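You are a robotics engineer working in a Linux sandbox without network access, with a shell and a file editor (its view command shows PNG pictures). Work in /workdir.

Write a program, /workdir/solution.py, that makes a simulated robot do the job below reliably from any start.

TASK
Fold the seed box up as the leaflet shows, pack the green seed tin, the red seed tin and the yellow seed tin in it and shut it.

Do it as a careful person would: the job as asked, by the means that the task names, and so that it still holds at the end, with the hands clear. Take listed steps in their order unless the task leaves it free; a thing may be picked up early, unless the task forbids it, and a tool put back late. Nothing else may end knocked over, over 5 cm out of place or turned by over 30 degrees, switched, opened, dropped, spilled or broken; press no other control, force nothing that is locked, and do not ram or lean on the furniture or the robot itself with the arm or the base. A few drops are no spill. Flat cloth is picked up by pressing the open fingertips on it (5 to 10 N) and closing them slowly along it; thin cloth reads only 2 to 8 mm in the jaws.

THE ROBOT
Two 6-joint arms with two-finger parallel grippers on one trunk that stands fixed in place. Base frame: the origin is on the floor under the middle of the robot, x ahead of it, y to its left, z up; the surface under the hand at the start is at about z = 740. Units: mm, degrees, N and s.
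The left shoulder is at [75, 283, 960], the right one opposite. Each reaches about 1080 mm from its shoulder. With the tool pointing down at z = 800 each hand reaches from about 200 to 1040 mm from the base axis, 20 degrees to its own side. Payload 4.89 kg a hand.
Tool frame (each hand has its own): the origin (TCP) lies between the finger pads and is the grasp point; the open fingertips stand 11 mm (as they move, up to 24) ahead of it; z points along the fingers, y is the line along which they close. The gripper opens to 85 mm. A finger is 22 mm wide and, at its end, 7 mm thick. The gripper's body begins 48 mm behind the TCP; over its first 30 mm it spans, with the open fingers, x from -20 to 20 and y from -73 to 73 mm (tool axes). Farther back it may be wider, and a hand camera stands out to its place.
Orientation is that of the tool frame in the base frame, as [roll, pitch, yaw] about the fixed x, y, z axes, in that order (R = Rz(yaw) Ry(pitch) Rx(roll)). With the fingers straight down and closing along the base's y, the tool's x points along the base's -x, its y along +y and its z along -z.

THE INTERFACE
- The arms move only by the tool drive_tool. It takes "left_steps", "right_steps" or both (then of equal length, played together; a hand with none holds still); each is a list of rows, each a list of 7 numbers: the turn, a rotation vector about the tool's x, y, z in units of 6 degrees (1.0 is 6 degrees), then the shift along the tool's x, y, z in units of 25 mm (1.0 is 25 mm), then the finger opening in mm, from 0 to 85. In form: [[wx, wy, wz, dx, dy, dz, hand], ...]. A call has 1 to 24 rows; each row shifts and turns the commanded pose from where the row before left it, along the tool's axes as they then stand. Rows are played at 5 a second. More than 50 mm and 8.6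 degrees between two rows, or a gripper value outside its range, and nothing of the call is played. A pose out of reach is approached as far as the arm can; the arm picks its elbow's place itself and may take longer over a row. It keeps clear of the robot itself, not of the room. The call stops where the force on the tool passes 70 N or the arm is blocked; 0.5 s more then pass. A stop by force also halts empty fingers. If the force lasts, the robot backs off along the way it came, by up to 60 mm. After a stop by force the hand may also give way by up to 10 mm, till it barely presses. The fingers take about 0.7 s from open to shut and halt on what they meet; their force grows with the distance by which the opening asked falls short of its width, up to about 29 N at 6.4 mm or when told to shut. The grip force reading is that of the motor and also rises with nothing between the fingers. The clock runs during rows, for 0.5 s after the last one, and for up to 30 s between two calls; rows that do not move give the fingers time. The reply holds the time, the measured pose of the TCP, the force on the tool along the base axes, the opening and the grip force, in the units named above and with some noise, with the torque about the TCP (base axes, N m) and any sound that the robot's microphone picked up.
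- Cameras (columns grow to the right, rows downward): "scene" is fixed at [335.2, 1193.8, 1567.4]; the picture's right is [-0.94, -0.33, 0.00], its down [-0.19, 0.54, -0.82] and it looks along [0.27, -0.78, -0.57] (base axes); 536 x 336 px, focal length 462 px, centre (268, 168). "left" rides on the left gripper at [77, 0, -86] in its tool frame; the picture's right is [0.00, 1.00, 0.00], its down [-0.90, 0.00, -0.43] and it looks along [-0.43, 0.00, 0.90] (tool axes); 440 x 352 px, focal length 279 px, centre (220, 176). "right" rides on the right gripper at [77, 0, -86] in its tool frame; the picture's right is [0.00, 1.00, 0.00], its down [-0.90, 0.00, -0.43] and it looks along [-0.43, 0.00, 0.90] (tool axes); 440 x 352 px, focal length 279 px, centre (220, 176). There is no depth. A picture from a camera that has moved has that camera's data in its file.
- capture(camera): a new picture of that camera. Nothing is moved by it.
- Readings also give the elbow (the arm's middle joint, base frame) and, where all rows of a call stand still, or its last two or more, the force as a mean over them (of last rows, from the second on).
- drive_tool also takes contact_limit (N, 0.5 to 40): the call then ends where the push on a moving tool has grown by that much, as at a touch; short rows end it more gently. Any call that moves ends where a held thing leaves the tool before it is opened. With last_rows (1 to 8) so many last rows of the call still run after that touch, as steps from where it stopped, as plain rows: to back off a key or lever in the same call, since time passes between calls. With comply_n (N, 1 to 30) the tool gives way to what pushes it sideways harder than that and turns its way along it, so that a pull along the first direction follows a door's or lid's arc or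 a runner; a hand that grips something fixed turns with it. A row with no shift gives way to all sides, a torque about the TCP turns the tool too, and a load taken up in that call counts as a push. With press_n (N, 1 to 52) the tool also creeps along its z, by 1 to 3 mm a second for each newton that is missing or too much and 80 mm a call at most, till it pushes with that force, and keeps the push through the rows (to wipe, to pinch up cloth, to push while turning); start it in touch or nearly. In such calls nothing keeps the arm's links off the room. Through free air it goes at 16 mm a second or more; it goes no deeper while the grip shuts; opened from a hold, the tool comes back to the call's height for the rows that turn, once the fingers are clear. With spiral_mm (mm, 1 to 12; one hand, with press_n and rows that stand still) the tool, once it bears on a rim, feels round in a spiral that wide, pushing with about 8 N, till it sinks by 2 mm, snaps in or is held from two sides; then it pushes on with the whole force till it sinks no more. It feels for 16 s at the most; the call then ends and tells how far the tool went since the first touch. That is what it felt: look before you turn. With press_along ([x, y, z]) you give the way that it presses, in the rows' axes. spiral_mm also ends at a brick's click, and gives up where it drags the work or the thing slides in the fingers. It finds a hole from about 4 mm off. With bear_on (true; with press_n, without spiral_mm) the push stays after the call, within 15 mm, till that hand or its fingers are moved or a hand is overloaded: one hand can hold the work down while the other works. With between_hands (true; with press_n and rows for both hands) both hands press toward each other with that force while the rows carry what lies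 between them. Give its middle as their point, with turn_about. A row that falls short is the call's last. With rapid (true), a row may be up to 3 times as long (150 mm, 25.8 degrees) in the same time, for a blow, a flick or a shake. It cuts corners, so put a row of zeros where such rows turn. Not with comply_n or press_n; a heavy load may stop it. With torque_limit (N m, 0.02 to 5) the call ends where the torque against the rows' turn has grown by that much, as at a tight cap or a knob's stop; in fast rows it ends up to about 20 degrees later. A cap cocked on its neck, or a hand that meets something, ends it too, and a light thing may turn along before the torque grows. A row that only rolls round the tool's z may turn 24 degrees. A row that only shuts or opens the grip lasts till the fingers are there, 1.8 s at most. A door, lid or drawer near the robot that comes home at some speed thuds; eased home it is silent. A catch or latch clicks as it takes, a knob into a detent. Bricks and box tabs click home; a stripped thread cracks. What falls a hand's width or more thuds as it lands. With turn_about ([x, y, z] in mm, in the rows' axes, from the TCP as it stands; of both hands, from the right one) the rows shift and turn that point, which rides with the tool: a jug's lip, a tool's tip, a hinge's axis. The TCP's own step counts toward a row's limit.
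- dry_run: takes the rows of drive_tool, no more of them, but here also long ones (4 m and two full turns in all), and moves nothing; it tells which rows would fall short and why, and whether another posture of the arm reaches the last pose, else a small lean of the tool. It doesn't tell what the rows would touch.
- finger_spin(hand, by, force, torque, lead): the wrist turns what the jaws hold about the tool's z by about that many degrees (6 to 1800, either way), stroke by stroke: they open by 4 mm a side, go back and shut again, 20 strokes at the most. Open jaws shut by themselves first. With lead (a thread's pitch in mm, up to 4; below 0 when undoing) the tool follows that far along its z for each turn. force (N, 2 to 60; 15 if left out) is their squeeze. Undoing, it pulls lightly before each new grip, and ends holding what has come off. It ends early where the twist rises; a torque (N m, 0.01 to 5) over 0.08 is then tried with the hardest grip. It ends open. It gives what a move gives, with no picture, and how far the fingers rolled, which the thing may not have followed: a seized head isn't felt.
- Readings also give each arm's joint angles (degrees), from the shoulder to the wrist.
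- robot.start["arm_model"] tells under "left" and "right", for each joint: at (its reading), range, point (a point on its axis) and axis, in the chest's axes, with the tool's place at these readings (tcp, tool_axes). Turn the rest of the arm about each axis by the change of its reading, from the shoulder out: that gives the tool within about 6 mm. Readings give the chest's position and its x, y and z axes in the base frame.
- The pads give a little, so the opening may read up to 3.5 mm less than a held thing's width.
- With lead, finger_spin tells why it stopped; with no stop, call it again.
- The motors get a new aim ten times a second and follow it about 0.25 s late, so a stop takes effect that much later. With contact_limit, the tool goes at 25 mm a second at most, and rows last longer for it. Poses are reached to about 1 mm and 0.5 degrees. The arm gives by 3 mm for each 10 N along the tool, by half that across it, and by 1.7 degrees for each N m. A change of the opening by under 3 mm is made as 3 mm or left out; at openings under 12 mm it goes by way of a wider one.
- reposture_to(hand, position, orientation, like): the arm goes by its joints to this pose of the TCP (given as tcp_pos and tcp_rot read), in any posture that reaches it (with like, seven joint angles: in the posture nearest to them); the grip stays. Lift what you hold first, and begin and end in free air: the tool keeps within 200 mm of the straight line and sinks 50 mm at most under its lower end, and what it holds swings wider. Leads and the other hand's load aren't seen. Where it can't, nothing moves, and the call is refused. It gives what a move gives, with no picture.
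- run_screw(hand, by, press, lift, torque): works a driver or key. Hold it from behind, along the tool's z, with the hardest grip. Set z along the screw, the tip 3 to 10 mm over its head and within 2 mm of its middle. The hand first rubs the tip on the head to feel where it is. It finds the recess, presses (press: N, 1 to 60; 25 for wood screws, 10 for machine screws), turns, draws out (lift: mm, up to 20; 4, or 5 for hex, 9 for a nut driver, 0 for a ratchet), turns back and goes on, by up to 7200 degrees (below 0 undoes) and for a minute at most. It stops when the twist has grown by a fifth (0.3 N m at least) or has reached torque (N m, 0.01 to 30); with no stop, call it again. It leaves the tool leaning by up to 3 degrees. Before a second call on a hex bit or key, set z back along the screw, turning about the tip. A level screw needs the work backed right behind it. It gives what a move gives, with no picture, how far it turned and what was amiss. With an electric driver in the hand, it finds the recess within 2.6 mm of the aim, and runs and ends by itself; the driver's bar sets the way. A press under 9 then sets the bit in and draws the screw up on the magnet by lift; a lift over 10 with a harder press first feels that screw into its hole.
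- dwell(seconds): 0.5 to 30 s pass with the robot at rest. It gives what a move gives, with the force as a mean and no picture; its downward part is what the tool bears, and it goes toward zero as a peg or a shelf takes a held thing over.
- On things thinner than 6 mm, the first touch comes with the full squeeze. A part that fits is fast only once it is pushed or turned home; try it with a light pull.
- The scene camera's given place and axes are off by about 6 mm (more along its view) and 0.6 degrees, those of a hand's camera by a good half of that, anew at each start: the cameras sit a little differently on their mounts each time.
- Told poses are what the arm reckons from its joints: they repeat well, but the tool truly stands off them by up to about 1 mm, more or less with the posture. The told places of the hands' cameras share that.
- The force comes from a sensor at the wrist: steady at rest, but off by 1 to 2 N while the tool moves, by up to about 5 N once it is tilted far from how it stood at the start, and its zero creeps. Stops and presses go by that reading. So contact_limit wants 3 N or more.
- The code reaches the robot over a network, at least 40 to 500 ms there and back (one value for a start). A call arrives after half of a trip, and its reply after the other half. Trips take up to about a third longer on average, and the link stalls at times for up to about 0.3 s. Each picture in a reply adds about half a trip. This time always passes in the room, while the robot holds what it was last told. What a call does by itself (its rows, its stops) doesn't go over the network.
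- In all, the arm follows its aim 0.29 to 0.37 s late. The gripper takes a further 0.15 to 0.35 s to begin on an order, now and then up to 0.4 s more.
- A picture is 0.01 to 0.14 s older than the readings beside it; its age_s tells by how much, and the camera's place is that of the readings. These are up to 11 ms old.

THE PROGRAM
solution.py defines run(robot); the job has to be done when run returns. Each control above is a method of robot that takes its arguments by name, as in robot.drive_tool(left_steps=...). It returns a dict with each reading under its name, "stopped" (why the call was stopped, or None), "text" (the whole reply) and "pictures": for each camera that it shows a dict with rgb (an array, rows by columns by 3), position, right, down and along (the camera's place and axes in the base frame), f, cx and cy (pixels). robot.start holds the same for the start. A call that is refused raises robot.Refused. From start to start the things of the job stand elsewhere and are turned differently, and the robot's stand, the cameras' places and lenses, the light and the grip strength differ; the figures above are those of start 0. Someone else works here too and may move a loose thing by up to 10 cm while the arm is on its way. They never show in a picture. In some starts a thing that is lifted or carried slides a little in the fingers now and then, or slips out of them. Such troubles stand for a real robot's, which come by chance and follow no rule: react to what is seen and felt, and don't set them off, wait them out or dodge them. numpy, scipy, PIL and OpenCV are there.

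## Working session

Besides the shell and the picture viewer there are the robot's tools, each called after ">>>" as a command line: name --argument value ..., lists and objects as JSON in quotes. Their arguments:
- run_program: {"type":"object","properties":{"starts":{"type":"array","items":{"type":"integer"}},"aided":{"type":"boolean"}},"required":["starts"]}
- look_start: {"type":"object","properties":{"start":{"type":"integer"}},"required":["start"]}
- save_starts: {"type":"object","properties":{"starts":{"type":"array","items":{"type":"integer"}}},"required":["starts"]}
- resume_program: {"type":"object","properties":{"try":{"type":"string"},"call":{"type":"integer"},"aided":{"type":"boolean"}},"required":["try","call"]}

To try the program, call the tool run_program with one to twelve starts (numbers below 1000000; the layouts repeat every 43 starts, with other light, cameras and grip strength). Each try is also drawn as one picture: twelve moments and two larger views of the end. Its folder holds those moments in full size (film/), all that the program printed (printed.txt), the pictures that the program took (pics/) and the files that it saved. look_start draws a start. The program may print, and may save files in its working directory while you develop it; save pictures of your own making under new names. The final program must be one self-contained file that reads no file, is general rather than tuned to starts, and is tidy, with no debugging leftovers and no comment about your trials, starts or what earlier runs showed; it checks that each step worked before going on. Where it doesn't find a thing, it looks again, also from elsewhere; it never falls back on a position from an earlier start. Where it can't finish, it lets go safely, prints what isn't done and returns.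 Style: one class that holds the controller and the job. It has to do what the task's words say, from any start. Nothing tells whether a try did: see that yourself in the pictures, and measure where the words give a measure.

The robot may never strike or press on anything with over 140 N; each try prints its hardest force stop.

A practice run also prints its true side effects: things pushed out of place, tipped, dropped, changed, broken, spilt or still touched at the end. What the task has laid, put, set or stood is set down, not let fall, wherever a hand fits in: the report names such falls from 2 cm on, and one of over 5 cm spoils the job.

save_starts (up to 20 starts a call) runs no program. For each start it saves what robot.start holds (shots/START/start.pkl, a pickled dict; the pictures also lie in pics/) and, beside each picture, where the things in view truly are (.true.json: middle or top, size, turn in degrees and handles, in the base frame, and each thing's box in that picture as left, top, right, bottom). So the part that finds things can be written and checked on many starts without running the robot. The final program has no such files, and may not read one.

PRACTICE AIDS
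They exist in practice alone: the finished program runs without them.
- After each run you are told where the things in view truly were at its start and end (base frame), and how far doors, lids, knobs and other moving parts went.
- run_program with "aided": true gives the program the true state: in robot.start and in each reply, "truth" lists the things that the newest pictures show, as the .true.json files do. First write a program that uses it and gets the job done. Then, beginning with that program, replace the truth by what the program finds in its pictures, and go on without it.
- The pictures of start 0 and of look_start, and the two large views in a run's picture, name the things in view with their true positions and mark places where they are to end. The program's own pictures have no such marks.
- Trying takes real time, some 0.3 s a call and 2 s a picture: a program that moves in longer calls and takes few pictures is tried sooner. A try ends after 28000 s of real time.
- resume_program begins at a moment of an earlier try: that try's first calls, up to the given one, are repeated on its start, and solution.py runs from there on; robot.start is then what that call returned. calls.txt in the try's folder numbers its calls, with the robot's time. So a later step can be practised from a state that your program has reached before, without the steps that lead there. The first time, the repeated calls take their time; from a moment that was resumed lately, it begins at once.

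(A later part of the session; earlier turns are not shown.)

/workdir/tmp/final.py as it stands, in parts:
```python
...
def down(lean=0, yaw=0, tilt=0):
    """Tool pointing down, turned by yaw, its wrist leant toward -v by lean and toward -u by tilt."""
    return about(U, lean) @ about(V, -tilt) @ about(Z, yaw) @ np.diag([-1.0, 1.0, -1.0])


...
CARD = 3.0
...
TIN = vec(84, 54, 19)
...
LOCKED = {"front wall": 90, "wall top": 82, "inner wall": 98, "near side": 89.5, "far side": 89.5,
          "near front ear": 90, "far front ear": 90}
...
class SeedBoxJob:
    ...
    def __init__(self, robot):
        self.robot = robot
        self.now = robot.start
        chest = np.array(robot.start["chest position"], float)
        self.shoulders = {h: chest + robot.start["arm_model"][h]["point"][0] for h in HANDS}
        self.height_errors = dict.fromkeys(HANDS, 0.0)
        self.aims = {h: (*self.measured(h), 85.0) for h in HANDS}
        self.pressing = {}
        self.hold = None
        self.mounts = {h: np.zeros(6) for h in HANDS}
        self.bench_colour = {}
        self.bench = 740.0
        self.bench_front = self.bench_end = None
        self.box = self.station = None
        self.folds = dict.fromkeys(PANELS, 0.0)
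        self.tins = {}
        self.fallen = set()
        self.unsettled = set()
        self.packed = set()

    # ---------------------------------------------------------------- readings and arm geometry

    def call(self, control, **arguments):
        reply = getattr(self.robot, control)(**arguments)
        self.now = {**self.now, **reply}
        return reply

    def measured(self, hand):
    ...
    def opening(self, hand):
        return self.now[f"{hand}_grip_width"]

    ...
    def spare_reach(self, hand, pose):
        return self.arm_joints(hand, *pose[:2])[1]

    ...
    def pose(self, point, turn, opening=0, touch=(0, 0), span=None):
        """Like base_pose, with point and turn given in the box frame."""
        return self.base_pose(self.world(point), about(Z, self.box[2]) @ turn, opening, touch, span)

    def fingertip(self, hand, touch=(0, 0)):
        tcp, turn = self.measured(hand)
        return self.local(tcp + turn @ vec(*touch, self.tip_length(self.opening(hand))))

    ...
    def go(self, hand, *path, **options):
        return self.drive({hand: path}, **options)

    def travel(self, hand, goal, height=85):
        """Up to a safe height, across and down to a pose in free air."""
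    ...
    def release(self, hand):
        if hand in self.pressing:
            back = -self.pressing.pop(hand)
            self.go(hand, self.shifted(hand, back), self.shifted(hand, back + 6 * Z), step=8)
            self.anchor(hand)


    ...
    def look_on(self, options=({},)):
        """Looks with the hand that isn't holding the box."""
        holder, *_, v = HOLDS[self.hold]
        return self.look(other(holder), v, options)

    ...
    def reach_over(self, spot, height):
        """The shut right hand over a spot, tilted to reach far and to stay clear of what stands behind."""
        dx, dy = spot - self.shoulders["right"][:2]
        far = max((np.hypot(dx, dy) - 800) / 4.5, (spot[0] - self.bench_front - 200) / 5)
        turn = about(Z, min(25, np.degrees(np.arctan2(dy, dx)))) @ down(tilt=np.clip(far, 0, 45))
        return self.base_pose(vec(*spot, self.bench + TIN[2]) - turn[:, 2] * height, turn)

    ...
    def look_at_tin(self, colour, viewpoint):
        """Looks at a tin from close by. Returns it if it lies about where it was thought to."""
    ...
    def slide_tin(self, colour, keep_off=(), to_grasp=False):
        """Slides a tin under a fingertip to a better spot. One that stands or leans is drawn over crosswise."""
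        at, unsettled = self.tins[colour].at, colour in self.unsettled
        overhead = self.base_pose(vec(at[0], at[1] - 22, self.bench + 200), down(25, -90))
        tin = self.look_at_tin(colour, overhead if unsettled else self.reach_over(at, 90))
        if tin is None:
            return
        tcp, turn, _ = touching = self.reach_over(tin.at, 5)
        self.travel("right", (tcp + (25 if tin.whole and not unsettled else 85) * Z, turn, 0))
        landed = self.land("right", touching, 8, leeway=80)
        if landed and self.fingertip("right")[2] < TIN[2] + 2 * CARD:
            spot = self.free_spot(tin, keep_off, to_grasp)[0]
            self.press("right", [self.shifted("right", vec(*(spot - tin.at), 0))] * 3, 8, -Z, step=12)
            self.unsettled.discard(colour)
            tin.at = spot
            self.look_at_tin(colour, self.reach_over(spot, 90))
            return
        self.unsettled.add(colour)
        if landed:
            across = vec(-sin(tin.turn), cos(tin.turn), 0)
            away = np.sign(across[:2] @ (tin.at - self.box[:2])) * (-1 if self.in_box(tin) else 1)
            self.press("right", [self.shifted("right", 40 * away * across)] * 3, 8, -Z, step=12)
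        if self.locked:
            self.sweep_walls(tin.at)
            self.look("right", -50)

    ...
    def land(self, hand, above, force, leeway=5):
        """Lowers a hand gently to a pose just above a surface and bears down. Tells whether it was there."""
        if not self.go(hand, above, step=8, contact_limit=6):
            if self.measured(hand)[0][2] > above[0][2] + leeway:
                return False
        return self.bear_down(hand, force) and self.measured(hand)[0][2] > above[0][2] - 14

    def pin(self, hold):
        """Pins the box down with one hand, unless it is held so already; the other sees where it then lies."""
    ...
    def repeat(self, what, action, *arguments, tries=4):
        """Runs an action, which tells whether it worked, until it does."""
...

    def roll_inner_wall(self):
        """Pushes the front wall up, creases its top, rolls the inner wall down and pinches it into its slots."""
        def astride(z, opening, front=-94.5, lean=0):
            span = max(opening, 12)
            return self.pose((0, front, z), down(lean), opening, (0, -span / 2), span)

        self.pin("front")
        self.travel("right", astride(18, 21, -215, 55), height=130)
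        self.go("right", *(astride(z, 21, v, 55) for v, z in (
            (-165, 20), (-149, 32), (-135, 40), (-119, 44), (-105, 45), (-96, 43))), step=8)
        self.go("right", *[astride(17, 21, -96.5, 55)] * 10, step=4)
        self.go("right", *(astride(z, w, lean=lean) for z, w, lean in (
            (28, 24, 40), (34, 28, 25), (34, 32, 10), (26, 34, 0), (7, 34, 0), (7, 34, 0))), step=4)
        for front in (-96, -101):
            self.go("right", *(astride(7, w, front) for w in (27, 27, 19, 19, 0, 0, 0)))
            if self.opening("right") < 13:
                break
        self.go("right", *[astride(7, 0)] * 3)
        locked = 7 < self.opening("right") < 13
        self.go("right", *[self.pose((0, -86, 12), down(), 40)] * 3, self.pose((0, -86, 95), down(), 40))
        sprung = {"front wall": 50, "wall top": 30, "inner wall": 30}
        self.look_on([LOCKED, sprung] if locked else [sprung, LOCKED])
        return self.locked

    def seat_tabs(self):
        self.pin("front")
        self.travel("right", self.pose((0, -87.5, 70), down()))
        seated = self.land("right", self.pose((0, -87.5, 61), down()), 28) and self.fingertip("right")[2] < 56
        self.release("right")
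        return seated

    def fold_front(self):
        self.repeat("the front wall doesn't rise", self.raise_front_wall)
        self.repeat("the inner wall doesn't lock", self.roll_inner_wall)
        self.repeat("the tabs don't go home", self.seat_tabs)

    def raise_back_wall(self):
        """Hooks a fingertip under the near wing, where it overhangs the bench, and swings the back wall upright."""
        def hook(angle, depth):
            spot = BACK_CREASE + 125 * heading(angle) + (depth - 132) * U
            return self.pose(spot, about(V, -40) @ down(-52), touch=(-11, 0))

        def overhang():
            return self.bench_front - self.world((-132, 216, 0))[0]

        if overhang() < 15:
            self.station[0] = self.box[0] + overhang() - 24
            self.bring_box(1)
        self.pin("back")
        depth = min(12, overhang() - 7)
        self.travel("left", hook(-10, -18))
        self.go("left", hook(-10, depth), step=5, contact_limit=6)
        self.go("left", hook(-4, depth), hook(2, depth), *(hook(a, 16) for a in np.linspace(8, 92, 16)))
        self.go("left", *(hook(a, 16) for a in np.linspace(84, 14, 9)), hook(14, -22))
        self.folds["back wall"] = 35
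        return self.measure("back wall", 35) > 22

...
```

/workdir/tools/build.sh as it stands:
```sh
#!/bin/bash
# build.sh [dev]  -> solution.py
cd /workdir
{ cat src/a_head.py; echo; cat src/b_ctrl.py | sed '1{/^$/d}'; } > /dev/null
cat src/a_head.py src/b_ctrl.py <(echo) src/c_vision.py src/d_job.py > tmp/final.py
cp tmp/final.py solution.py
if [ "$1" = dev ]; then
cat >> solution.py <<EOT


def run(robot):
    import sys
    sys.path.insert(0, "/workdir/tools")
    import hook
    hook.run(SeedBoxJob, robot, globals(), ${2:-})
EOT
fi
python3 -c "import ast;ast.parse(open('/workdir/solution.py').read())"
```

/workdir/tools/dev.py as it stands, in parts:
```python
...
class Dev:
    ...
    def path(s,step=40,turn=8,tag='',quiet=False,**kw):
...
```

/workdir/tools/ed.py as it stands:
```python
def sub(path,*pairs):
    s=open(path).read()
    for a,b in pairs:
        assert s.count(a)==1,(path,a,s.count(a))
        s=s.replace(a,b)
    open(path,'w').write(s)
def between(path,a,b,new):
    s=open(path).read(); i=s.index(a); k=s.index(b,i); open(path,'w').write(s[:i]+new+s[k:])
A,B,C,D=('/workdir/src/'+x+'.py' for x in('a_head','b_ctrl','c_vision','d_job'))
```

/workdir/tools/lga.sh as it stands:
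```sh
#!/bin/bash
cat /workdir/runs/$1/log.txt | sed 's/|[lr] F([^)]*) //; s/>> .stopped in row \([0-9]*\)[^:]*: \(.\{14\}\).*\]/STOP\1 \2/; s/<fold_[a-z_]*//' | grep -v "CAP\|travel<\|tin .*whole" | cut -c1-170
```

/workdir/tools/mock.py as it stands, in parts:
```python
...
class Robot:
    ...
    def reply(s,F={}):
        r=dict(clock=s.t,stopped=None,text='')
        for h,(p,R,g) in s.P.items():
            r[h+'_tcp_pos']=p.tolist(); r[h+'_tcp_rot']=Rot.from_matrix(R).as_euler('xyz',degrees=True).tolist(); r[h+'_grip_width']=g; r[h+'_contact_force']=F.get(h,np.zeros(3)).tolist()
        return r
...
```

```bash
cd /workdir; grep -h -A1 "land<slide_tin" runs/04[5-9]*/log.txt runs/05*/log.txt | grep "bear_down" | sed 's/.*|r6 //' | cut -c1-60 | awk '{print $1}' | tr '\n' ' '
```

```text
(350,-325,25.8) (347,-470,25.8) (205,-475,21.4) (23.1,-344,18.8) (223,-236,13.5) (305,-279,25.3) (201,-398,21.8) (239,-440,23.0) (34.8,-345,18.4) (94.4,-239,19.1) (260,-285,24.3) (185,-305,21.7) (181,-305,21.3) (181,-306,21.2) (180,-305,21.2) (181,-305,21.5) (181,-305,21.4) (5.4,-35.0,49.3) (2.5,-34.0,48.4) (1.3,-33.3,47.7) (3.2,-34.3,48.3) (2.1,-34.4,48.3) (3.6,-36.6,49.4) (1.7,-34.1,47.7) (2.3,-34.6,48.0) (3.0,-35.2,48.0) (1.7,-34.6,47.4) (1.5,-34.4,47.1) (1.8,-34.6,47.4) (1.3,-35.0,47.4) (-0.7,-37.9,24.8) (-0.3,-35.8,21.0) (83.8,-139,18.0) (-30.5,-38.5,20.6) (9.0,-39.5,50.3) (0.8,-34.9,21.5) (0.4,-142,17.6) (54.2,-35.0,23.2) (56.1,-36.9,23.0) (-47.2,-40.0,20.6) (-27.0,-28.4,20.7) (-24.1,-35.9,20.6) (-41.1,-32.2,20.7) (-28.5,-39.2,21.4) (78.8,-16.3,55.3) (55.5,-24.6,22.7) (-35.1,5.4,48.9) (-34.1,4.6,48.0) (-34.5,4.8,48.0) (-33.3,4.3,45.6) (-31.9,6.5,41.3) (-36.0,4.1,41.0) (-39.4,0.6,41.8) (-39.6,2.4,38.6) (74.1,-19.2,58.0) (50.8,-18.7,24.0) (-58.9,-12.0,85.8) (-7.8,-17.4,22.3)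 (131,8.1,37.9) (141,-4.3,24.3) (-1.3,-128,82.6) (-1.5,-174,17.6) (4.0,-23.9,22.2) (-1.4,49.2,24.5) (6.7,-27.6,22.5) (-3.0,43.7,24.2) (11.2,-33.0,22.4) (7.4,38.3,24.4) (22.7,-35.5,43.6) (18.5,-38.1,22.4) (9.2,23.9,24.1) (-45.5,-21.6,20.9) (15.9,21.8,24.2) (-43.7,-36.9,20.6) (9.0,29.7,23.9) (-33.1,-33.3,21.0) (9.5,31.8,24.1) (-32.9,-33.9,21.0) (22.1,27.1,24.5) (-32.5,-33.6,21.0) (22.3,26.9,24.4) (-31.9,-32.5,21.0) (17.4,31.1,24.4) (-32.5,-33.5,20.8) (23.3,27.0,24.5) (-32.2,-32.9,20.9) (18.5,30.8,24.4) (-32.9,-33.1,20.8) (17.9,31.3,24.5) (-32.5,-32.4,20.9) (18.2,30.2,24.6) (-32.9,-34.0,20.9) (15.9,28.5,24.3) (-36.9,-29.8,20.8) (22.2,24.2,24.5) (-36.4,-30.0,20.9) (23.3,24.1,24.6) (-35.5,-29.9,21.0) (22.2,23.7,24.4) (-36.5,-29.9,20.6) (23.0,24.2,24.2) (-36.0,-29.9,21.0) (22.0,23.9,24.3) (-37.2,-30.3,20.6) (22.0,23.8,24.4) (-37.1,-30.3,21.0) (23.7,23.9,24.4) (-36.6,-31.1,20.7) (22.3,23.0,24.3) (-37.0,-30.0,21.0) (22.2,23.5,24.4) (-36.8,-29.5,21.0) (22.1,22.7,24.5) (-36.6,-30.0,20.9) (5.5,-26.5,22.2) (85.7,-77.1,74.6) (52.9,-129,17.5) (59.1,-84.3,73.2) (27.8,-34.8,22.8) (55.3,2.8,24.8) (26.2,-18.0,23.3) (30.7,-17.8,23.5) (30.3,-17.9,23.4) (31.5,-18.5,23.5) (31.2,-18.3,23.4) (30.7,-18.8,23.4) (31.4,-18.9,23.4) (31.7,-19.4,23.6) (31.3,-19.2,23.5) (31.9,-19.8,23.6) (31.8,-19.4,23.3) (28.6,-18.5,23.3) (29.1,-18.9,23.4) (29.3,-18.6,23.3) (29.9,-18.8,23.4) (29.8,-20.7,23.5) (30.6,-20.3,23.5) (31.3,-20.4,23.6) (29.8,-20.2,23.3) (30.0,-18.9,23.7) (27.8,-18.9,23.2) (29.3,-19.9,23.2) (30.3,-17.9,23.5) (31.9,-18.8,23.4) (311,-299,25.4) (277,-331,24.2) (-202,-244,18.3) (298,-218,25.4) (-155,-216,18.0) (243,-413,23.9) (-161,-394,18.8) (-104,-276,18.6) (156,-218,20.8) (136,-203,20.2) (135,-205,20.0) (136,-204,20.1) (135,-203,20.1) (137,-204,19.9) (137,-204,20.1) (136,-203,20.3) (136,-204,20.1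) (136,-204,20.2) (135,-205,20.2) (136,-203,20.1) (135,-203,20.0) (135,-204,20.1) (-188,-150,17.2) (195,-308,22.6) (294,-478,25.1) (337,-475,25.5) (237,-328,23.2) 
```

```bash
cd /workdir; for d in runs/04*_start* runs/053*; do r=$(basename $d); if grep -q "roll_inner_wall |" $d/log.txt 2>/dev/null; then echo "== $r"; tools/lga.sh $r | grep "roll_inner_wall |" | sed -n '2,6p' | sed 's/roll_inner_wall//' | grep -v "|r3\||r6" | cut -c1-140; fi; done 2>&1 | tail -120
```

```text
== 042_start19
144 333  |r16 (0.5,-89.4,40.5) w24.3 e(0.5,0.7,14.0) F(-2.4,3.1,31.7) FW=88 IW=4 LS=90 RFE=90 RS=90 WT=97
145 338  |r20 (-0.5,-75.7,8.6) w33.6 e(-0.4,1.7,1.6) F(-0.8,1.9,3.3) FW=90 IW=51
146 340  |r7 (-0.8,-88.5,8.5) w9.3 e(-0.8,1.5,1.5) F(-2.8,3.6,4.6) IW=109 WT=72
== 044_start5
175 460  |r16 (0.7,-89.0,38.8) w26.0 e(0.7,1.3,12.4) F(-1.9,0.2,27.3) FW=87 IW=8 LS=90 RS=90 WT=98
176 465  |r20 (0.7,-76.5,8.8) w34.0 e(0.5,1.0,1.8) F(0.8,-0.4,3.6) FW=90 IW=52 RFE=90
177 469  |r7 (-0.0,-88.9,7.9) w10.8 IW=108 LFE=90 WT=70
== 045_start53
178 404  |r16 (0.5,-89.0,39.9) w24.5 e(0.5,1.1,13.4) F(-1.8,3.0,32.2) FW=89 IW=6 LS=90 RS=90 WT=98
179 408  |r20 (0.4,-77.4,9.8) w34.0 e(0.2,0.1,2.8) F(1.5,-2.7,5.5) FW=90 IW=50
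180 410  |r7 (0.0,-90.0,8.9) w9.2 e(-0.1,0.1,1.9) F(-0.1,-1.9,5.2) IW=109 WT=71
== 045_start56
176 371  |r16 (0.7,-89.4,39.9) w24.8 e(0.6,0.8,13.5) F(-0.9,-1.9,32.0) FW=88 IW=6 LS=90 RS=90 WT=98
177 376  |r20 (0.1,-76.6,8.4) w33.5 F(1.0,-1.1,5.8) FW=90 IW=52
178 378  |r7 (0.2,-88.9,8.4) w9.2 F(-1.0,2.0,4.5) IW=109 RFE=90 WT=71
== 045_start58
127 302  |r16 (0.9,-88.9,39.8) w24.0 e(1.0,1.2,13.3) F(-3.8,-1.4,31.0) FW=89 IW=7 LS=90 RS=90 WT=98
128 306  |r20 (0.3,-77.1,10.2) w35.3 e(0.3,0.4,3.0) F(0.2,-1.6,5.3) IW=49
129 308  |r7 (0.4,-90.3,8.9) w9.1 e(0.5,-0.3,1.9) F(1.4,-2.2,4.8) IW=109 RFE=90 WT=71
== 045_start60
160 362  |r16 (0.4,-89.3,39.2) w26.1 e(0.4,1.0,12.8) F(-0.4,-1.5,24.7) FW=89 IW=6 LS=90 RS=91 WT=98
161 366  |r20 (0.3,-76.9,8.9) w33.9 e(0.2,0.6,1.9) F(0.0,-0.4,3.8) FW=90 IW=51 LFE=90
162 369  |r7 (0.2,-89.6,8.6) w9.4 e(0.1,0.5,1.6) F(-1.3,-0.5,5.8) IW=109 RFE=90 WT=71
== 045_start61
172 390  |r16 (1.1,-88.7,39.6) w24.4 e(1.1,1.4,13.1) F(-5.3,0.9,26.1) FW=89 IW=5 LS=90 RS=90 WT=98
173 395  |r20 (1.2,-76.6,9.7) w34.4 e(1.1,0.9,2.6) F(-0.2,-0.4,4.9) FW=90 IW=50 RFE=90
174 398  |r7 (0.4,-89.4,9.0) w9.2 e(0.3,0.6,2.0) F(1.4,-0.1,3.5) IW=109 WT=71
== 045_start62
145 314  |r16 (1.8,-89.3,39.0) w26.9 e(1.7,1.0,12.6) F(-2.8,6.5,25.0) IW=4 LS=90 RFE=90 RS=90 WT=97
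146 319  |r20 (0.3,-75.6,8.8) w34.3 e(0.2,1.7,1.7) F(0.5,1.3,4.6) IW=50
147 322  |r7 (-0.0,-88.5,8.3) w11.6 e(-0.1,1.5,1.3) F(-1.0,2.7,4.2) IW=108 WT=70
== 053_start43
148 362  |r16 (0.8,-89.4,40.6) w24.5 e(0.8,0.7,14.1) F(-2.9,2.2,29.0) FW=89 WT=97
149 367  |r20 (-0.2,-76.1,9.0) w34.3 e(-0.2,1.4,1.9) F(0.0,1.0,3.4) IW=54 LS=90
150 370  |r7 (-0.1,-88.5,8.5) w9.2 e(-0.0,1.4,1.5) F(-0.9,5.6,1.9) IW=109 WT=71
== 053_start44
130 308  |r16 (-0.1,-89.1,39.4) w24.8 e(-0.0,1.1,13.0) F(-1.7,0.5,28.9) LS=90 RS=90 WT=99
131 313  |r20 (1.1,-78.0,10.2) w34.0 e(1.0,-0.4,3.2) F(-0.4,-4.0,8.1) IW=50
132 316  |r7 (0.3,-90.4,8.6) w9.2 e(0.3,-0.3,1.6) F(3.0,-3.4,4.9) IW=109 WT=71
== 053_start45
159 351  |r16 (1.1,-88.6,40.4) w24.8 e(1.0,1.6,13.9) F(-3.9,1.1,31.3) LS=90 RS=90 WT=97
160 356  |r20 (0.5,-76.0,8.6) w35.6 F(0.0,2.2,5.0) IW=49
161 358  |r7 (0.2,-88.8,8.6) w9.2 e(0.1,1.3,1.6) F(-1.8,0.3,4.6) IW=109 WT=71
== 053_start46
156 360  |r16 (0.8,-89.2,39.5) w26.0 e(0.9,1.0,13.0) F(-1.9,-4.4,27.1) FW=88 IW=5 LS=90 RS=90 WT=98
157 364  |r20 (0.1,-76.2,8.5) w33.6 e(0.1,1.2,1.5) F(-0.6,1.4,3.7) FW=90 IW=52
158 367  |r7 (-0.7,-88.5,8.2) w10.9 F(-1.6,0.9,3.5) IW=108 WT=70
== 053_start47
168 369  |r16 (1.3,-89.3,38.8) w25.9 e(1.2,0.9,12.4) F(-3.5,-1.3,26.9) FW=88 IW=7 LS=90 RS=90 WT=98
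169 374  |r20 (2.0,-76.7,14.9) w40.6 e(1.9,0.8,7.1) F(-0.9,-0.2,14.3) FW=90 IW=59
170 377  |r7 (1.9,-84.9,22.7) w19.5 e(1.6,4.6,15.5) STOP7 the held ['sto IW=63 WT=96
171 378  |r1 (1.9,-85.0,22.6) w19.5 e(1.6,4.5,15.4) F(-1.3,7.9,28.8) 
172 381  |r7 (0.4,-88.8,10.8) w14.7 e(0.3,5.7,3.8) F(0.2,14.1,8.6) IW=100 WT=72 BOX(708.5,151.4,1.0)
== 053_start48
157 350  |r16 (0.6,-88.7,39.7) w25.5 e(0.6,1.5,13.3) F(-1.7,1.6,27.9) IW=7 RS=90 WT=98
158 355  |r20 (0.4,-76.5,8.1) w35.3 IW=51
159 358  |r7 (0.3,-89.9,8.5) w9.2 e(0.3,0.2,1.5) F(-1.5,-2.4,3.3) IW=109 WT=71
== 053_start49
152 357  |r16 (0.8,-89.0,39.1) w26.5 e(0.7,1.3,12.6) F(-2.5,-0.3,29.5) LS=90 RS=90 WT=98
153 362  |r20 (0.4,-77.0,8.6) w33.2 e(0.4,0.5,1.6) F(-0.1,0.2,3.8) IW=52
154 365  |r7 (0.0,-89.1,8.6) w9.2 e(-0.0,0.9,1.6) F(-1.0,0.4,4.8) IW=109 WT=71
== 053_start50
152 362  |r16 (0.4,-88.3,39.6) w25.2 e(0.5,2.0,13.2) F(-3.8,-1.9,25.3) RS=90 WT=98
153 367  |r20 (-0.3,-76.7,9.7) w33.7 e(-0.3,0.9,2.7) F(-0.4,-2.1,5.5) IW=50 LS=90
154 370  |r7 (-0.1,-88.9,9.0) w9.2 e(-0.2,1.1,2.0) F(-3.2,-2.0,6.3) IW=109 WT=72
```

```bash
cd /workdir; python3 - <<'EOT'
import sys; sys.path.insert(0,'tools')
from ed import *
sub(D,('''        tin = self.look_at_tin(colour, overhead if unsettled else self.reach_over(at, 90))
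''','''        from_above = unsettled and self.spare_reach("right", overhead) > 10
        tin = self.look_at_tin(colour, overhead if from_above else self.reach_over(at, 90))
'''),
('if landed and self.fingertip("right")[2] < TIN[2] + 2 * CARD:','if landed and self.fingertip("right", (11, 0))[2] < TIN[2] + 2 * CARD:'))
EOT
cat > exp/r1.py <<'EOT'
s=job
def astride(z, opening, front=-94.5, lean=0):
    span = max(opening, 12)
    return s.pose((0, front, z), down(lean), opening, (0, -span / 2), span)
def g(): log('      grip', s.now['right_grip_force'], 'M', s.now['right_moment'])
s.pin("front")
s.travel("right", astride(18, 21, -215, 55), height=130)
s.go("right", *(astride(z, 21, v, 55) for v, z in ((-165, 20), (-149, 32), (-135, 40), (-119, 44), (-105, 45), (-96, 43))), step=8)
s.go("right", *[astride(17, 21, -96.5, 55)] * 10, step=4)
s.go("right", *(astride(z, w, lean=lean) for z, w, lean in ((28, 24, 40), (34, 28, 25), (34, 32, 10), (26, 34, 0), (7, 34, 0), (7, 34, 0))), step=4); g()
s.call('capture',camera='left'); s.call('capture',camera='right'); s.call('capture',camera='scene')
s.go("right", *(astride(7, w, -96) for w in (27, 27, 19, 19, 0, 0, 0))); g()
s.call('capture',camera='left'); s.call('capture',camera='right')
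s.go("right", *(astride(7, w, -101) for w in (27, 27, 19, 19, 0, 0, 0))); g()
s.call('capture',camera='left'); s.call('capture',camera='right')
for z in (10,14,18,7):
    s.go("right", *[astride(z, 0, -96)]*2); g()
EOT
tools/build.sh dev 'script="/workdir/exp/r1.py"'; grep -h "grip_force\|grip force" runs/053_start4[4-8]/calls.txt | head -3; head -c 600 runs/053_start47/calls.txt
```

```text
1 2.1 s drive_tool
2 2.3 s capture
3 2.5 s capture
4 6.5 s drive_tool
5 6.7 s capture
6 9.0 s drive_tool
7 10.8 s drive_tool
8 12.7 s drive_tool
9 14.4 s drive_tool
10 15.8 s drive_tool
11 17.4 s drive_tool
12 17.5 s capture
13 19.5 s drive_tool
14 19.7 s capture
15 21.2 s drive_tool
16 22.9 s drive_tool
17 24.9 s drive_tool
18 28.4 s drive_tool
19 29.8 s drive_tool
20 31.4 s drive_tool
21 31.5 s capture
22 33.8 s drive_tool
23 36.8 s drive_tool
24 39.7 s drive_tool
25 41.8 s drive_tool
26 41.9 s capture
27 44.8 s drive_tool
28 44.9 s capture
29 48.5 s drive_tool
30 48.7 s capture
31 50.6 s dr
```

>>> resume_program --try "053_start47" --call 165 --aided true

```text
start 47: the program ran to its end; ended at 385 s after 18 calls; force stops 0; side effects: seedbox is still touched; seedbox front is still touched; seedbox inner is still touched; picture: runs/054_start47/film.png
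truly, at the start (base frame, mm): seed box middle [773.0, 283.0, 741.0], turned 12.0 degrees; seed tin middle [699.0, -137.0, 749.0], turned -146.0 degrees; seed box inside top [773.0, 284.0, 743.0], turned 12.0 degrees; seed tin middle [729.0, -10.0, 749.0], turned -55.0 degrees; seed tin middle [864.0, -192.0, 749.0], turned -153.0 degrees; seed box left back ear middle [629.0, 371.0, 741.0], turned to 0.0 degrees (shut 90.0, open 0.0); seed box left lid wing middle [614.0, 486.0, 741.0], turned to 0.0 degrees (shut 90.0, open 0.0); seed box back wall middle [748.0, 397.0, 741.0], turned to -0.0 degrees (shut 90.0, open 0.0); seed box lid middle [724.0, 507.0, 741.0], turned to 0.0 degrees (shut 90.0, open 0.0); seed box left side middle [654.0, 257.0, 741.0], turned to 0.0 degrees (shut 90.0, open 0.0); seed box lid flap middle [702.0, 612.0, 741.0], turned to 0.0 degrees (shut 90.0, open 0.0); seed box right lid wing middle [833.0, 534.0, 741.0], turned to 0.0 degrees (shut 90.0, open 0.0); seed box right back ear middle [867.0, 423.0, 741.0], turned to 0.0 degrees (shut 90.0, open 0.0); seed box left front ear middle [679.0, 142.0, 741.0], turned to -0.0 degrees (shut 90.0, open 0.0); seed box inner wall middle [810.0, 112.0, 741.0], turned to -0.0 degrees (shut 90.0, open 0.0); seed box right side middle [892.0, 309.0, 741.0], turned to 0.0 degrees (shut 90.0, open 0.0)
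truly, at the end (base frame, mm): seed box middle [709.0, 153.0, 741.0], turned 1.0 degrees; seed box inside top [709.0, 155.0, 743.0], turned 1.0 degrees; seed box inner wall middle [710.0, 68.0, 769.0], turned to 107.5 degrees (shut 90.0, open 0.0); seed box front wall middle [711.0, 61.0, 767.0], turned to 90.3 degrees (shut 90.0, open 0.0); seed box wall top middle [710.0, 65.0, 794.0], turned to 72.7 degrees (shut 90.0, open 0.0); seed box back wall middle [707.0, 270.0, 741.0], turned to 0.2 degrees (shut 90.0, open 0.0); seed box left back ear middle [639.0, 235.0, 767.0], turned to 98.7 degrees (shut 90.0, open 0.0); seed box left side middle [612.0, 151.0, 767.0], turned to 90.2 degrees (shut 90.0, open 0.0); seed box right side middle [805.0, 155.0, 767.0], turned to 90.2 degrees (shut 90.0, open 0.0); seed box lid middle [704.0, 382.0, 742.0], turned to -0.2 degrees (shut 90.0, open 0.0); seed box left lid wing middle [592.0, 383.0, 742.0], turned to 0.1 degrees (shut 90.0, open 0.0); seed box right lid wing middle [816.0, 388.0, 742.0], turned to 0.1 degrees (shut 90.0, open 0.0); seed box lid flap middle [702.0, 490.0, 742.0], turned to 0.0 degrees (shut 90.0, open 0.0); leaflet middle [1129.0, 271.0, 873.0], turned -77.0 degrees
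truly, parts that move: seed box left back ear turns from 90 (shut) to 0 (open) degrees: 0 at the start, -75.8 to 172 on the way, 98.7 at the end; seed box left lid wing turns from 90 (shut) to 0 (open) degrees: 0 at the start, -0.3 to 0.1 on the way, 0.1 at the end; seed box back wall turns from 90 (shut) to 0 (open) degrees: -0 at the start, -0 to 0.8 on the way, 0.2 at the end; seed box lid turns from 90 (shut) to 0 (open) degrees: 0 at the start, -0.3 to 0 on the way, -0.2 at the end; seed box left side turns from 90 (shut) to 0 (open) degrees: 0 at the start, -0.2 to 160.4 on the way, 90.2 at the end; seed box lid flap turns from 90 (shut) to 0 (open) degrees: 0 at the start, 0 to 0 on the way, 0 at the end; seed box right lid wing turns from 90 (shut) to 0 (open) degrees: 0 at the start, 0 to 0.1 on the way, 0.1 at the end; seed box right back ear turns from 90 (shut) to 0 (open) degrees: 0 at the start, -78.1 to 172 on the way, 98.8 at the end
resumed /workdir/runs/053_start47/s165_roll_inner_wall.pkl
```

```bash
cd /workdir; tools/lga.sh 054_start47; ls runs/054_start47/pics | tail -12; cat tools/mont.py
```

```text
166 360 travel |r11 (-0.4,-209,26.9) w21.1 
167 365  |r20 (0.8,-91.5,52.6) w21.1 F(0.7,-6.9,2.3) FW=90 LFE=90 RFE=90 WT=34
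168 369  |r16 (1.1,-88.8,39.0) w25.9 e(1.0,1.5,12.6) F(-3.9,-0.4,26.0) IW=6 LS=90 RS=90 WT=98
169 374  |r20 (2.2,-76.8,14.0) w40.3 e(2.1,0.8,6.2) F(-0.6,-0.4,13.1) IW=59
      grip 7.8 M [-0.18, 0.03, 0.03]
173 376  |r7 (2.1,-84.1,21.0) w20.5 e(1.6,5.4,13.8) F(-3.4,-10.7,7.7) STOP6 the held ['sto IW=63 WT=96
174 378  |r2 (2.1,-84.2,21.0) w20.5 e(1.7,5.4,13.8) F(-4.6,-2.9,32.1) 
      grip 27.3 M [0.37, -0.1, -0.05]
177 380  |r7 (-0.2,-89.7,6.3) w9.3 e(-0.2,5.2,-0.7) F(-1.7,1.5,4.2) IW=109 WT=71
      grip 17.3 M [-0.02, -0.02, -0.01]
180 382  |r2 (-0.2,-89.6,6.2) w9.3 e(-0.2,0.6,-3.8) F(-1.6,-8.4,0.5) 
      grip 16.6 M [-0.2, -0.14, 0.04]
181 383  |r2 (-0.2,-89.5,6.2) w9.3 e(-0.2,0.7,-7.8) F(0.1,-7.8,-6.3) 
      grip 17.2 M [-0.14, -0.22, 0.04]
182 384  |r2 (-0.2,-89.4,8.3) w9.3 e(-0.1,0.8,-9.7) F(0.0,-5.8,-10.3) 
      grip 16.8 M [-0.1, -0.18, 0.01]
183 385  |r2 (-0.2,-89.8,6.0) w9.3 F(-1.7,-6.9,4.8) 
      grip 17.2 M [-0.1, 0.07, 0.03]
210_right.json
210_right.png
211_scene.json
211_scene.png
214_left.json
214_left.png
215_right.json
215_right.png
217_left.json
217_left.png
218_right.json
218_right.png
import sys
from PIL import Image, ImageDraw
def mont(files, out, cols=3, scale=1.0, label=True):
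    ims=[Image.open(f).convert('RGB') for f in files]
    ims=[i.resize((int(i.width*scale),int(i.height*scale)),Image.LANCZOS) for i in ims]
    w=max(i.width for i in ims);h=max(i.height for i in ims)
    rows=(len(ims)+cols-1)//cols
    M=Image.new('RGB',(w*cols,h*rows))
    for k,i in enumerate(ims):
        if label: ImageDraw.Draw(i).text((3,3),'/'.join(files[k].split('/')[-3:]),fill=(255,255,0))
        M.paste(i,((k%cols)*w,(k//cols)*h))
    M.save(out)
if __name__=='__main__':
    mont(sys.argv[4:],sys.argv[1],int(sys.argv[2]),float(sys.argv[3]))
```

```bash
cd /workdir; p=runs/054_start47/pics; ls $p | grep png | tail -7; python3 tools/mont.py tmp/m.png 2 1.6 $(ls $p/*.png | tail -7 | grep -v scene | head -4)
```

```text
209_left.png
210_right.png
211_scene.png
214_left.png
215_right.png
217_left.png
218_right.png
```

View /workdir/tmp/m.png

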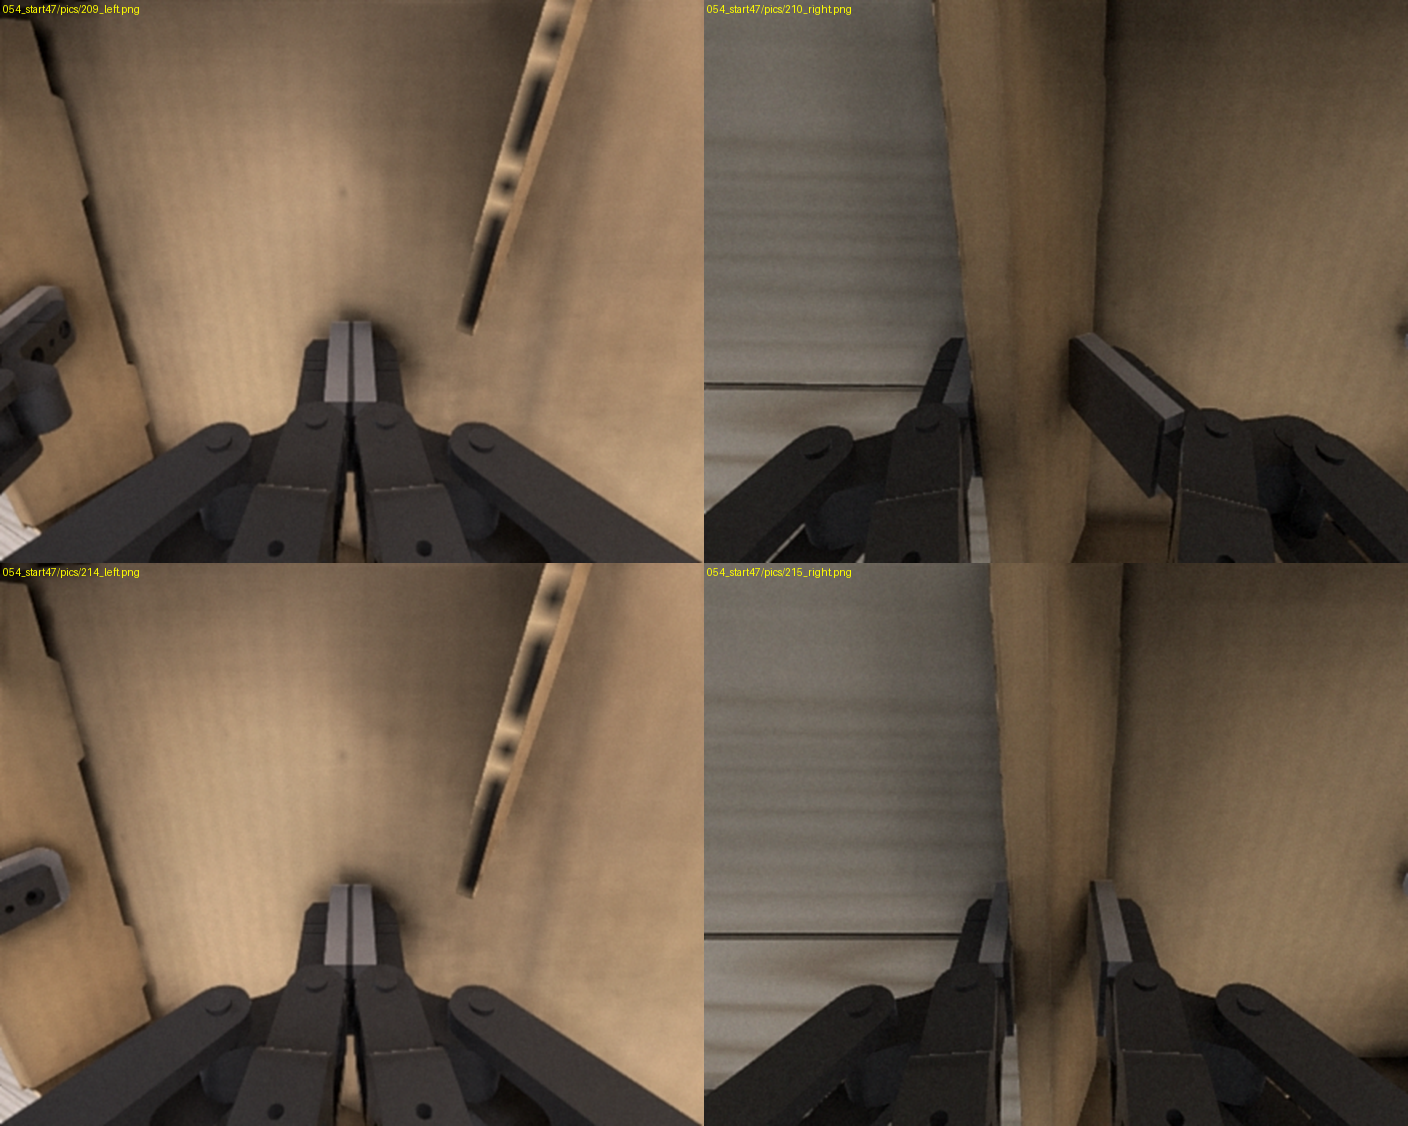

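```bash
cd /workdir; for d in runs/03[3-9]*_start* runs/04*_start* runs/053*; do if grep -q "== seat_tabs" $d/log.txt 2>/dev/null; then echo "$(basename $d) $(grep -A2 'land<seat_tabs' $d/log.txt | grep bear_down | sed 's/.*|r6 (\([^)]*\)).*/\1/' | tr '\n' ' ') :: $(grep 'heard' $d/log.txt | sed "s/^\([0-9]*\) [0-9]* \([^ ]*\).*heard: \([^']*\)'.*/\1 \2 \3;/" | tr '\n' ' ' | cut -c1-150)"; fi; done
```

```text
033_start11 -0.4,-88.7,52.8  :: 173 press<bear_down click, click; 
033_start17 -1.2,-88.4,52.3  :: 170 press<bear_down click, click; 
033_start5 -1.0,-88.0,52.3  :: 185 press<bear_down click, click; 
034_start18 -1.1,-88.8,52.4  :: 216 press<bear_down click, click; 
035_start1 -0.7,-87.8,52.4  :: 141 press<bear_down click, click; 
035_start12 -1.5,-88.2,52.4  :: 205 press<bear_down click, click; 
035_start13 -0.9,-88.4,52.0  :: 205 press<bear_down click, click; 
035_start6 -0.7,-87.8,52.4  :: 183 press<bear_down click, click; 
035_start7 -2.0,-88.5,52.3  :: 168 press<bear_down click, click; 
036_start0 -1.2,-88.2,52.2  :: 157 press<bear_down click, click; 
036_start2 -1.1,-88.2,52.3  :: 169 press<bear_down click, click; 
036_start3 -1.0,-88.4,52.3  :: 167 press<bear_down click, click; 
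036_start4 -1.5,-88.0,52.3  :: 181 press<bear_down click, click; 
036_start8 -1.1,-88.4,52.2  :: 159 press<bear_down click, click; 
036_start9 -0.5,-88.5,52.5  :: 159 press<bear_down click, click; 
039_start14 -1.0,-88.2,52.4  :: 146 press<bear_down click, click; 
039_start15 -0.7,-88.4,52.2  :: 135 press<bear_down click, click; 
039_start16 -1.7,-88.4,52.3  :: 145 press<bear_down click, click; 
039_start17 -0.3,-88.3,52.1  :: 173 press<bear_down click, click; 
039_start19 -1.8,-88.4,52.3  :: 164 press<bear_down click, click; 
039_start5 -1.0,-87.7,52.2  :: 194 press<bear_down click, click; 
042_start19 -1.0,-88.3,52.2  :: 153 press<bear_down click, click; 
044_start5 -1.2,-87.6,52.3  :: 184 press<bear_down click, click; 
045_start53 -1.3,-88.4,52.6  :: 187 press<bear_down click, click; 
045_start56 -1.0,-87.7,52.6  :: 185 press<bear_down click, click; 
045_start58 -1.0,-88.2,52.5  :: 136 press<bear_down click, click; 
045_start60 0.0,-88.4,52.2  :: 169 press<bear_down click, click; 
045_start61 -1.3,-87.9,52.4  :: 181 press<bear_down click, click; 
045_start62 -1.4,-88.4,52.3  :: 154 press<bear_down click, click; 
053_start43 -0.6,-88.4,52.2  :: 157 press<bear_down click, click; 
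053_start44 -1.8,-88.0,52.2  :: 139 press<bear_down click, click; 
053_start45 -1.6,-87.6,52.2  :: 168 press<bear_down click, click; 
053_start46 -0.6,-88.1,52.8  :: 165 press<bear_down click, click; 
053_start47 -1.1,-88.1,53.7  :: 
053_start48 -1.5,-88.2,52.5  :: 166 press<bear_down click, click; 
053_start49 -0.7,-88.9,52.4  :: 161 press<bear_down click, click; 
053_start50 -1.5,-87.7,52.2  :: 161 press<bear_down click, click; 
```

```bash
cd /workdir; python3 - <<'EOT'
import sys; sys.path.insert(0,'tools')
from ed import *
between(D,'''        self.go("right", *(astride(z, w, lean=lean) for z, w, lean in (''','''    def raise_back_wall''','''        self.go("right", *(astride(z, w, lean=lean) for z, w, lean in (
            (28, 24, 40), (32, 28, 28), (28, 32, 22), (18, 34, 18), (7, 34, 8), (7, 34, 0), (7, 34, 0))), step=4)
        for front in (-96, -101, -96, -101):
            self.go("right", *(astride(7, w, front) for w in (27, 27, 19, 19, 0, 0, 0)))
            if self.opening("right") > 13:
                self.go("right", *[astride(15, 0, front)] * 4)
            if self.opening("right") < 13:
                break
        self.go("right", *[astride(7, 0)] * 3)
        latched = 7 < self.opening("right") < 13
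        self.go("right", *[self.pose((0, -86, 12), down(), 40)] * 3, self.pose((0, -86, 95), down(), 40))
        sprung = [{"front wall": 50, "wall top": angle, "inner wall": angle} for angle in (30, 58)]
        self.look_on([LOCKED, *sprung] if latched else [*sprung, LOCKED])
        return latched and self.locked

    def seat_tabs(self):
        """Presses on the wall's top, if need be right over each tab. Tells whether both went home."""
        for u in (0, -54, 54):
            self.travel("right", self.pose((u, -87.5, 70), down()))
            level = self.land("right", self.pose((u, -87.5, 61), down()), 28) and self.fingertip("right")[2] < 53
            self.release("right")
            if level or self.clicks >= 2:
                return True
        return False

    def fold_front(self):
        self.repeat("the front wall doesn't rise", self.raise_front_wall)
        self.repeat("the inner wall doesn't lock", lambda: self.roll_inner_wall() and self.seat_tabs())

''')
sub(B,('''        self.now = {**self.now, **reply}
''','''        self.now = {**self.now, **reply}
        self.clicks += reply["text"].partition("heard:")[2].count("click")
'''),('''        self.packed = set()
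''','''        self.packed = set()
        self.clicks = 0
''')) if False else None
sub(B,('''        self.now = {**self.now, **reply}
''','''        self.now = {**self.now, **reply}
        self.clicks += reply["text"].partition("heard:")[2].count("click")
'''))
s=open(A).read()+open(B).read()
print('self.packed = set()' in open(A).read(), 'self.packed = set()' in open(B).read())
EOT
grep -n "self.packed = set()" src/*.py
```

```text
False True
src/b_ctrl.py:30:        self.packed = set()
```

```bash
cd /workdir; python3 - <<'EOT'
import sys; sys.path.insert(0,'tools')
from ed import *
sub(B,('''        self.packed = set()
''','''        self.packed = set()
        self.clicks = 0
'''))
sub(D,('''    def fold_front(self):
''','''    def lock_inner_wall(self):
        return self.roll_inner_wall() and self.seat_tabs()

    def fold_front(self):
'''),('lambda: self.roll_inner_wall() and self.seat_tabs())','self.lock_inner_wall)'))
EOT
cat > exp/r2.py <<'EOT'
s=job
def astride(z, opening, front=-94.5, lean=0):
    span = max(opening, 12)
    return s.pose((0, front, z), down(lean), opening, (0, -span / 2), span)
s.pin("front")
s.travel("right", astride(18, 21, -215, 55), height=130)
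s.go("right", *(astride(z, 21, v, 55) for v, z in ((-165, 20), (-149, 32), (-135, 40), (-119, 44), (-105, 45), (-96, 43))), step=8)
s.go("right", *[astride(17, 21, -96.5, 55)] * 10, step=4)
s.go("right", *(astride(z, w, lean=lean) for z, w, lean in ((28, 24, 40), (32, 28, 28), (28, 32, 22), (18, 34, 18), (7, 34, 8), (7, 34, 0), (7, 34, 0))), step=4)
s.call('capture',camera='right')
s.go("right", *(astride(7, w, -96) for w in (27, 27, 21, 21,21)))
s.go("right", *[s.pose((0, -86, 12), down(), 40)] * 3, s.pose((0, -86, 95), down(), 40))
sprung = [{"front wall": 50, "wall top": angle, "inner wall": angle} for angle in (30, 58)]
s.look_on([*sprung, LOCKED])
log('--- retry', s.locked)
s.repeat("x", s.lock_inner_wall)
EOT
tools/build.sh dev 'script="/workdir/exp/r2.py"'
```

```text
(no output)
```

>>> resume_program --try "053_start47" --call 165 --aided true

```text
start 47: the program ran to its end; ended at 411 s after 22 calls; force stops 0; side effects: seedbox is still touched; picture: runs/055_start47/film.png
truly, at the start (base frame, mm): seed box middle [773.0, 283.0, 741.0], turned 12.0 degrees; seed tin middle [699.0, -137.0, 749.0], turned -146.0 degrees; seed box inside top [773.0, 284.0, 743.0], turned 12.0 degrees; seed tin middle [729.0, -10.0, 749.0], turned -55.0 degrees; seed tin middle [864.0, -192.0, 749.0], turned -153.0 degrees; seed box left back ear middle [629.0, 371.0, 741.0], turned to 0.0 degrees (shut 90.0, open 0.0); seed box left lid wing middle [614.0, 486.0, 741.0], turned to 0.0 degrees (shut 90.0, open 0.0); seed box back wall middle [748.0, 397.0, 741.0], turned to -0.0 degrees (shut 90.0, open 0.0); seed box lid middle [724.0, 507.0, 741.0], turned to 0.0 degrees (shut 90.0, open 0.0); seed box left side middle [654.0, 257.0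, 741.0], turned to 0.0 degrees (shut 90.0, open 0.0); seed box lid flap middle [702.0, 612.0, 741.0], turned to 0.0 degrees (shut 90.0, open 0.0); seed box right lid wing middle [833.0, 534.0, 741.0], turned to 0.0 degrees (shut 90.0, open 0.0); seed box right back ear middle [867.0, 423.0, 741.0], turned to 0.0 degrees (shut 90.0, open 0.0); seed box left front ear middle [679.0, 142.0, 741.0], turned to -0.0 degrees (shut 90.0, open 0.0); seed box inner wall middle [810.0, 112.0, 741.0], turned to -0.0 degrees (shut 90.0, open 0.0); seed box right side middle [892.0, 309.0, 741.0], turned to 0.0 degrees (shut 90.0, open 0.0)
truly, at the end (base frame, mm): seed box middle [709.0, 152.0, 741.0], turned 1.0 degrees; seed box inside top [709.0, 154.0, 743.0], turned 1.0 degrees; seed tin middle [866.0, -97.0, 749.0], turned -55.0 degrees; seed tin middle [864.0, -192.0, 749.0], turned -153.0 degrees; seed box wall top middle [710.0, 64.0, 793.0], turned to 88.6 degrees (shut 90.0, open 0.0); seed box inner wall middle [710.0, 68.0, 768.0], turned to 90.6 degrees (shut 90.0, open 0.0); seed box front wall middle [710.0, 60.0, 767.0], turned to 89.4 degrees (shut 90.0, open 0.0); seed box back wall middle [707.0, 269.0, 742.0], turned to 0.4 degrees (shut 90.0, open 0.0); seed box left back ear middle [639.0, 235.0, 767.0], turned to 98.7 degrees (shut 90.0, open 0.0); seed box right back ear middle [775.0, 237.0, 767.0], turned to 98.7 degrees (shut 90.0, open 0.0); seed box left front ear middle [643.0, 63.0, 767.0], turned to 89.6 degrees (shut 90.0, open 0.0); seed box right front ear middle [777.0, 65.0, 767.0], turned to 89.6 degrees (shut 90.0, open 0.0); seed box left side middle [612.0, 150.0, 767.0], turned to 90.4 degrees (shut 90.0, open 0.0); seed box right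 side middle [805.0, 154.0, 767.0], turned to 90.4 degrees (shut 90.0, open 0.0); seed box lid middle [704.0, 381.0, 742.0], turned to -0.4 degrees (shut 90.0, open 0.0); seed box left lid wing middle [592.0, 383.0, 742.0], turned to 0.1 degrees (shut 90.0, open 0.0)
truly, parts that move: seed box left back ear turns from 90 (shut) to 0 (open) degrees: 0 at the start, 0 to 98.7 on the way, 98.7 at the end; seed box left lid wing turns from 90 (shut) to 0 (open) degrees: 0 at the start, 0 to 0.1 on the way, 0.1 at the end; seed box back wall turns from 90 (shut) to 0 (open) degrees: -0 at the start, -0 to 0.4 on the way, 0.4 at the end; seed box lid turns from 90 (shut) to 0 (open) degrees: 0 at the start, -0.4 to 0 on the way, -0.4 at the end; seed box left side turns from 90 (shut) to 0 (open) degrees: 0 at the start, 0 to 90.4 on the way, 90.4 at the end; seed box lid flap turns from 90 (shut) to 0 (open) degrees: 0 at the start, 0 to 0 on the way, 0 at the end; seed box right lid wing turns from 90 (shut) to 0 (open) degrees: 0 at the start, 0 to 0.1 on the way, 0.1 at the end; seed box right back ear turns from 90 (shut) to 0 (open) degrees: 0 at the start, 0 to 98.8 on the way, 98.7 at the end
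resumed /workdir/runs/053_start47/s165_roll_inner_wall.pkl
```

```bash
cd /workdir; tools/lga.sh 055_start47
```

```text
166 360 travel |r11 (-0.3,-209,26.0) w21.1 
167 365  |r20 (0.4,-91.2,53.2) w21.1 F(0.8,-6.2,1.0) FW=90 LFE=90 RFE=90 WT=34
168 369  |r16 (0.5,-89.3,38.9) w25.9 e(0.4,1.0,12.5) F(-3.9,-0.6,24.6) FW=87 IW=8 LS=90 RS=90 WT=98
169 374  |r20 (0.6,-76.4,8.9) w34.9 e(0.6,1.0,1.8) F(1.4,-0.8,3.5) FW=90 IW=50
171 376  |r5 (0.0,-81.6,7.6) w25.3 e(-0.1,3.7,0.4) F(2.6,7.9,-0.2) FW=89 IW=63 WT=96
172 378  |r6 (-0.2,-85.3,94.5) w40.6 FW=51 IW=31 LFE=88 RFE=88 WT=57
      likeliest 1 [50, 58, 58]
      fit (707,153,1.1) m146 s0.95 err(-1.9,0.2,0.0) FW=49 WT=42 IW=49 NS=93 NFE=85 NBE=101 FS=90 FFE=85 FBE=104
--- retry False
## 174 lock_inner_wall real 48s
176 388 roll_inner_wall<lock_inner_wall |r20 (-0.2,-90.3,52.4) w21.8 F(1.1,-3.1,-0.3) FW=84 LFE=89 RFE=89
177 392 roll_inner_wall<lock_inner_wall |r16 (0.0,-89.4,39.4) w25.3 e(0.0,0.8,13.0) F(-1.9,0.4,25.5) IW=38 WT=82
178 397 roll_inner_wall<lock_inner_wall |r20 (-0.3,-76.5,8.2) w34.6 FW=88 IW=53 WT=96
179 399 roll_inner_wall<lock_inner_wall |r7 (-0.1,-89.4,9.3) w9.3 e(-0.1,0.6,2.3) IW=109 WT=71 BOX(708.6,152.3,1.1)
180 400 roll_inner_wall<lock_inner_wall |r3 (-0.2,-89.4,9.2) w9.3 e(-0.1,-0.9,2.2) F(-1.4,-2.4,4.7) 
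181 402 roll_inner_wall<lock_inner_wall |r6 (-0.2,-85.7,95.7) w40.3 IW=101 WT=78
      fit (706,152,0.9) m65 s0.94 err(-2.7,-0.5,-0.1) NBE=101 FBE=100
185 408 land<seat_tabs conta=6 |r2 (-0.4,-87.6,61.2) w0.0 
186 410 press<bear_down press=28 |r6 (-1.7,-88.2,52.3) w0.0 e(-1.7,-0.6,-6.7) F(0.8,3.9,27.0) >> None ['heard: click, click'] IW=91 WT=88
187 411 release<seat_tabs |r5 (-0.1,-87.7,67.3) w0.0 
   == lock_inner_wall() -> True
```

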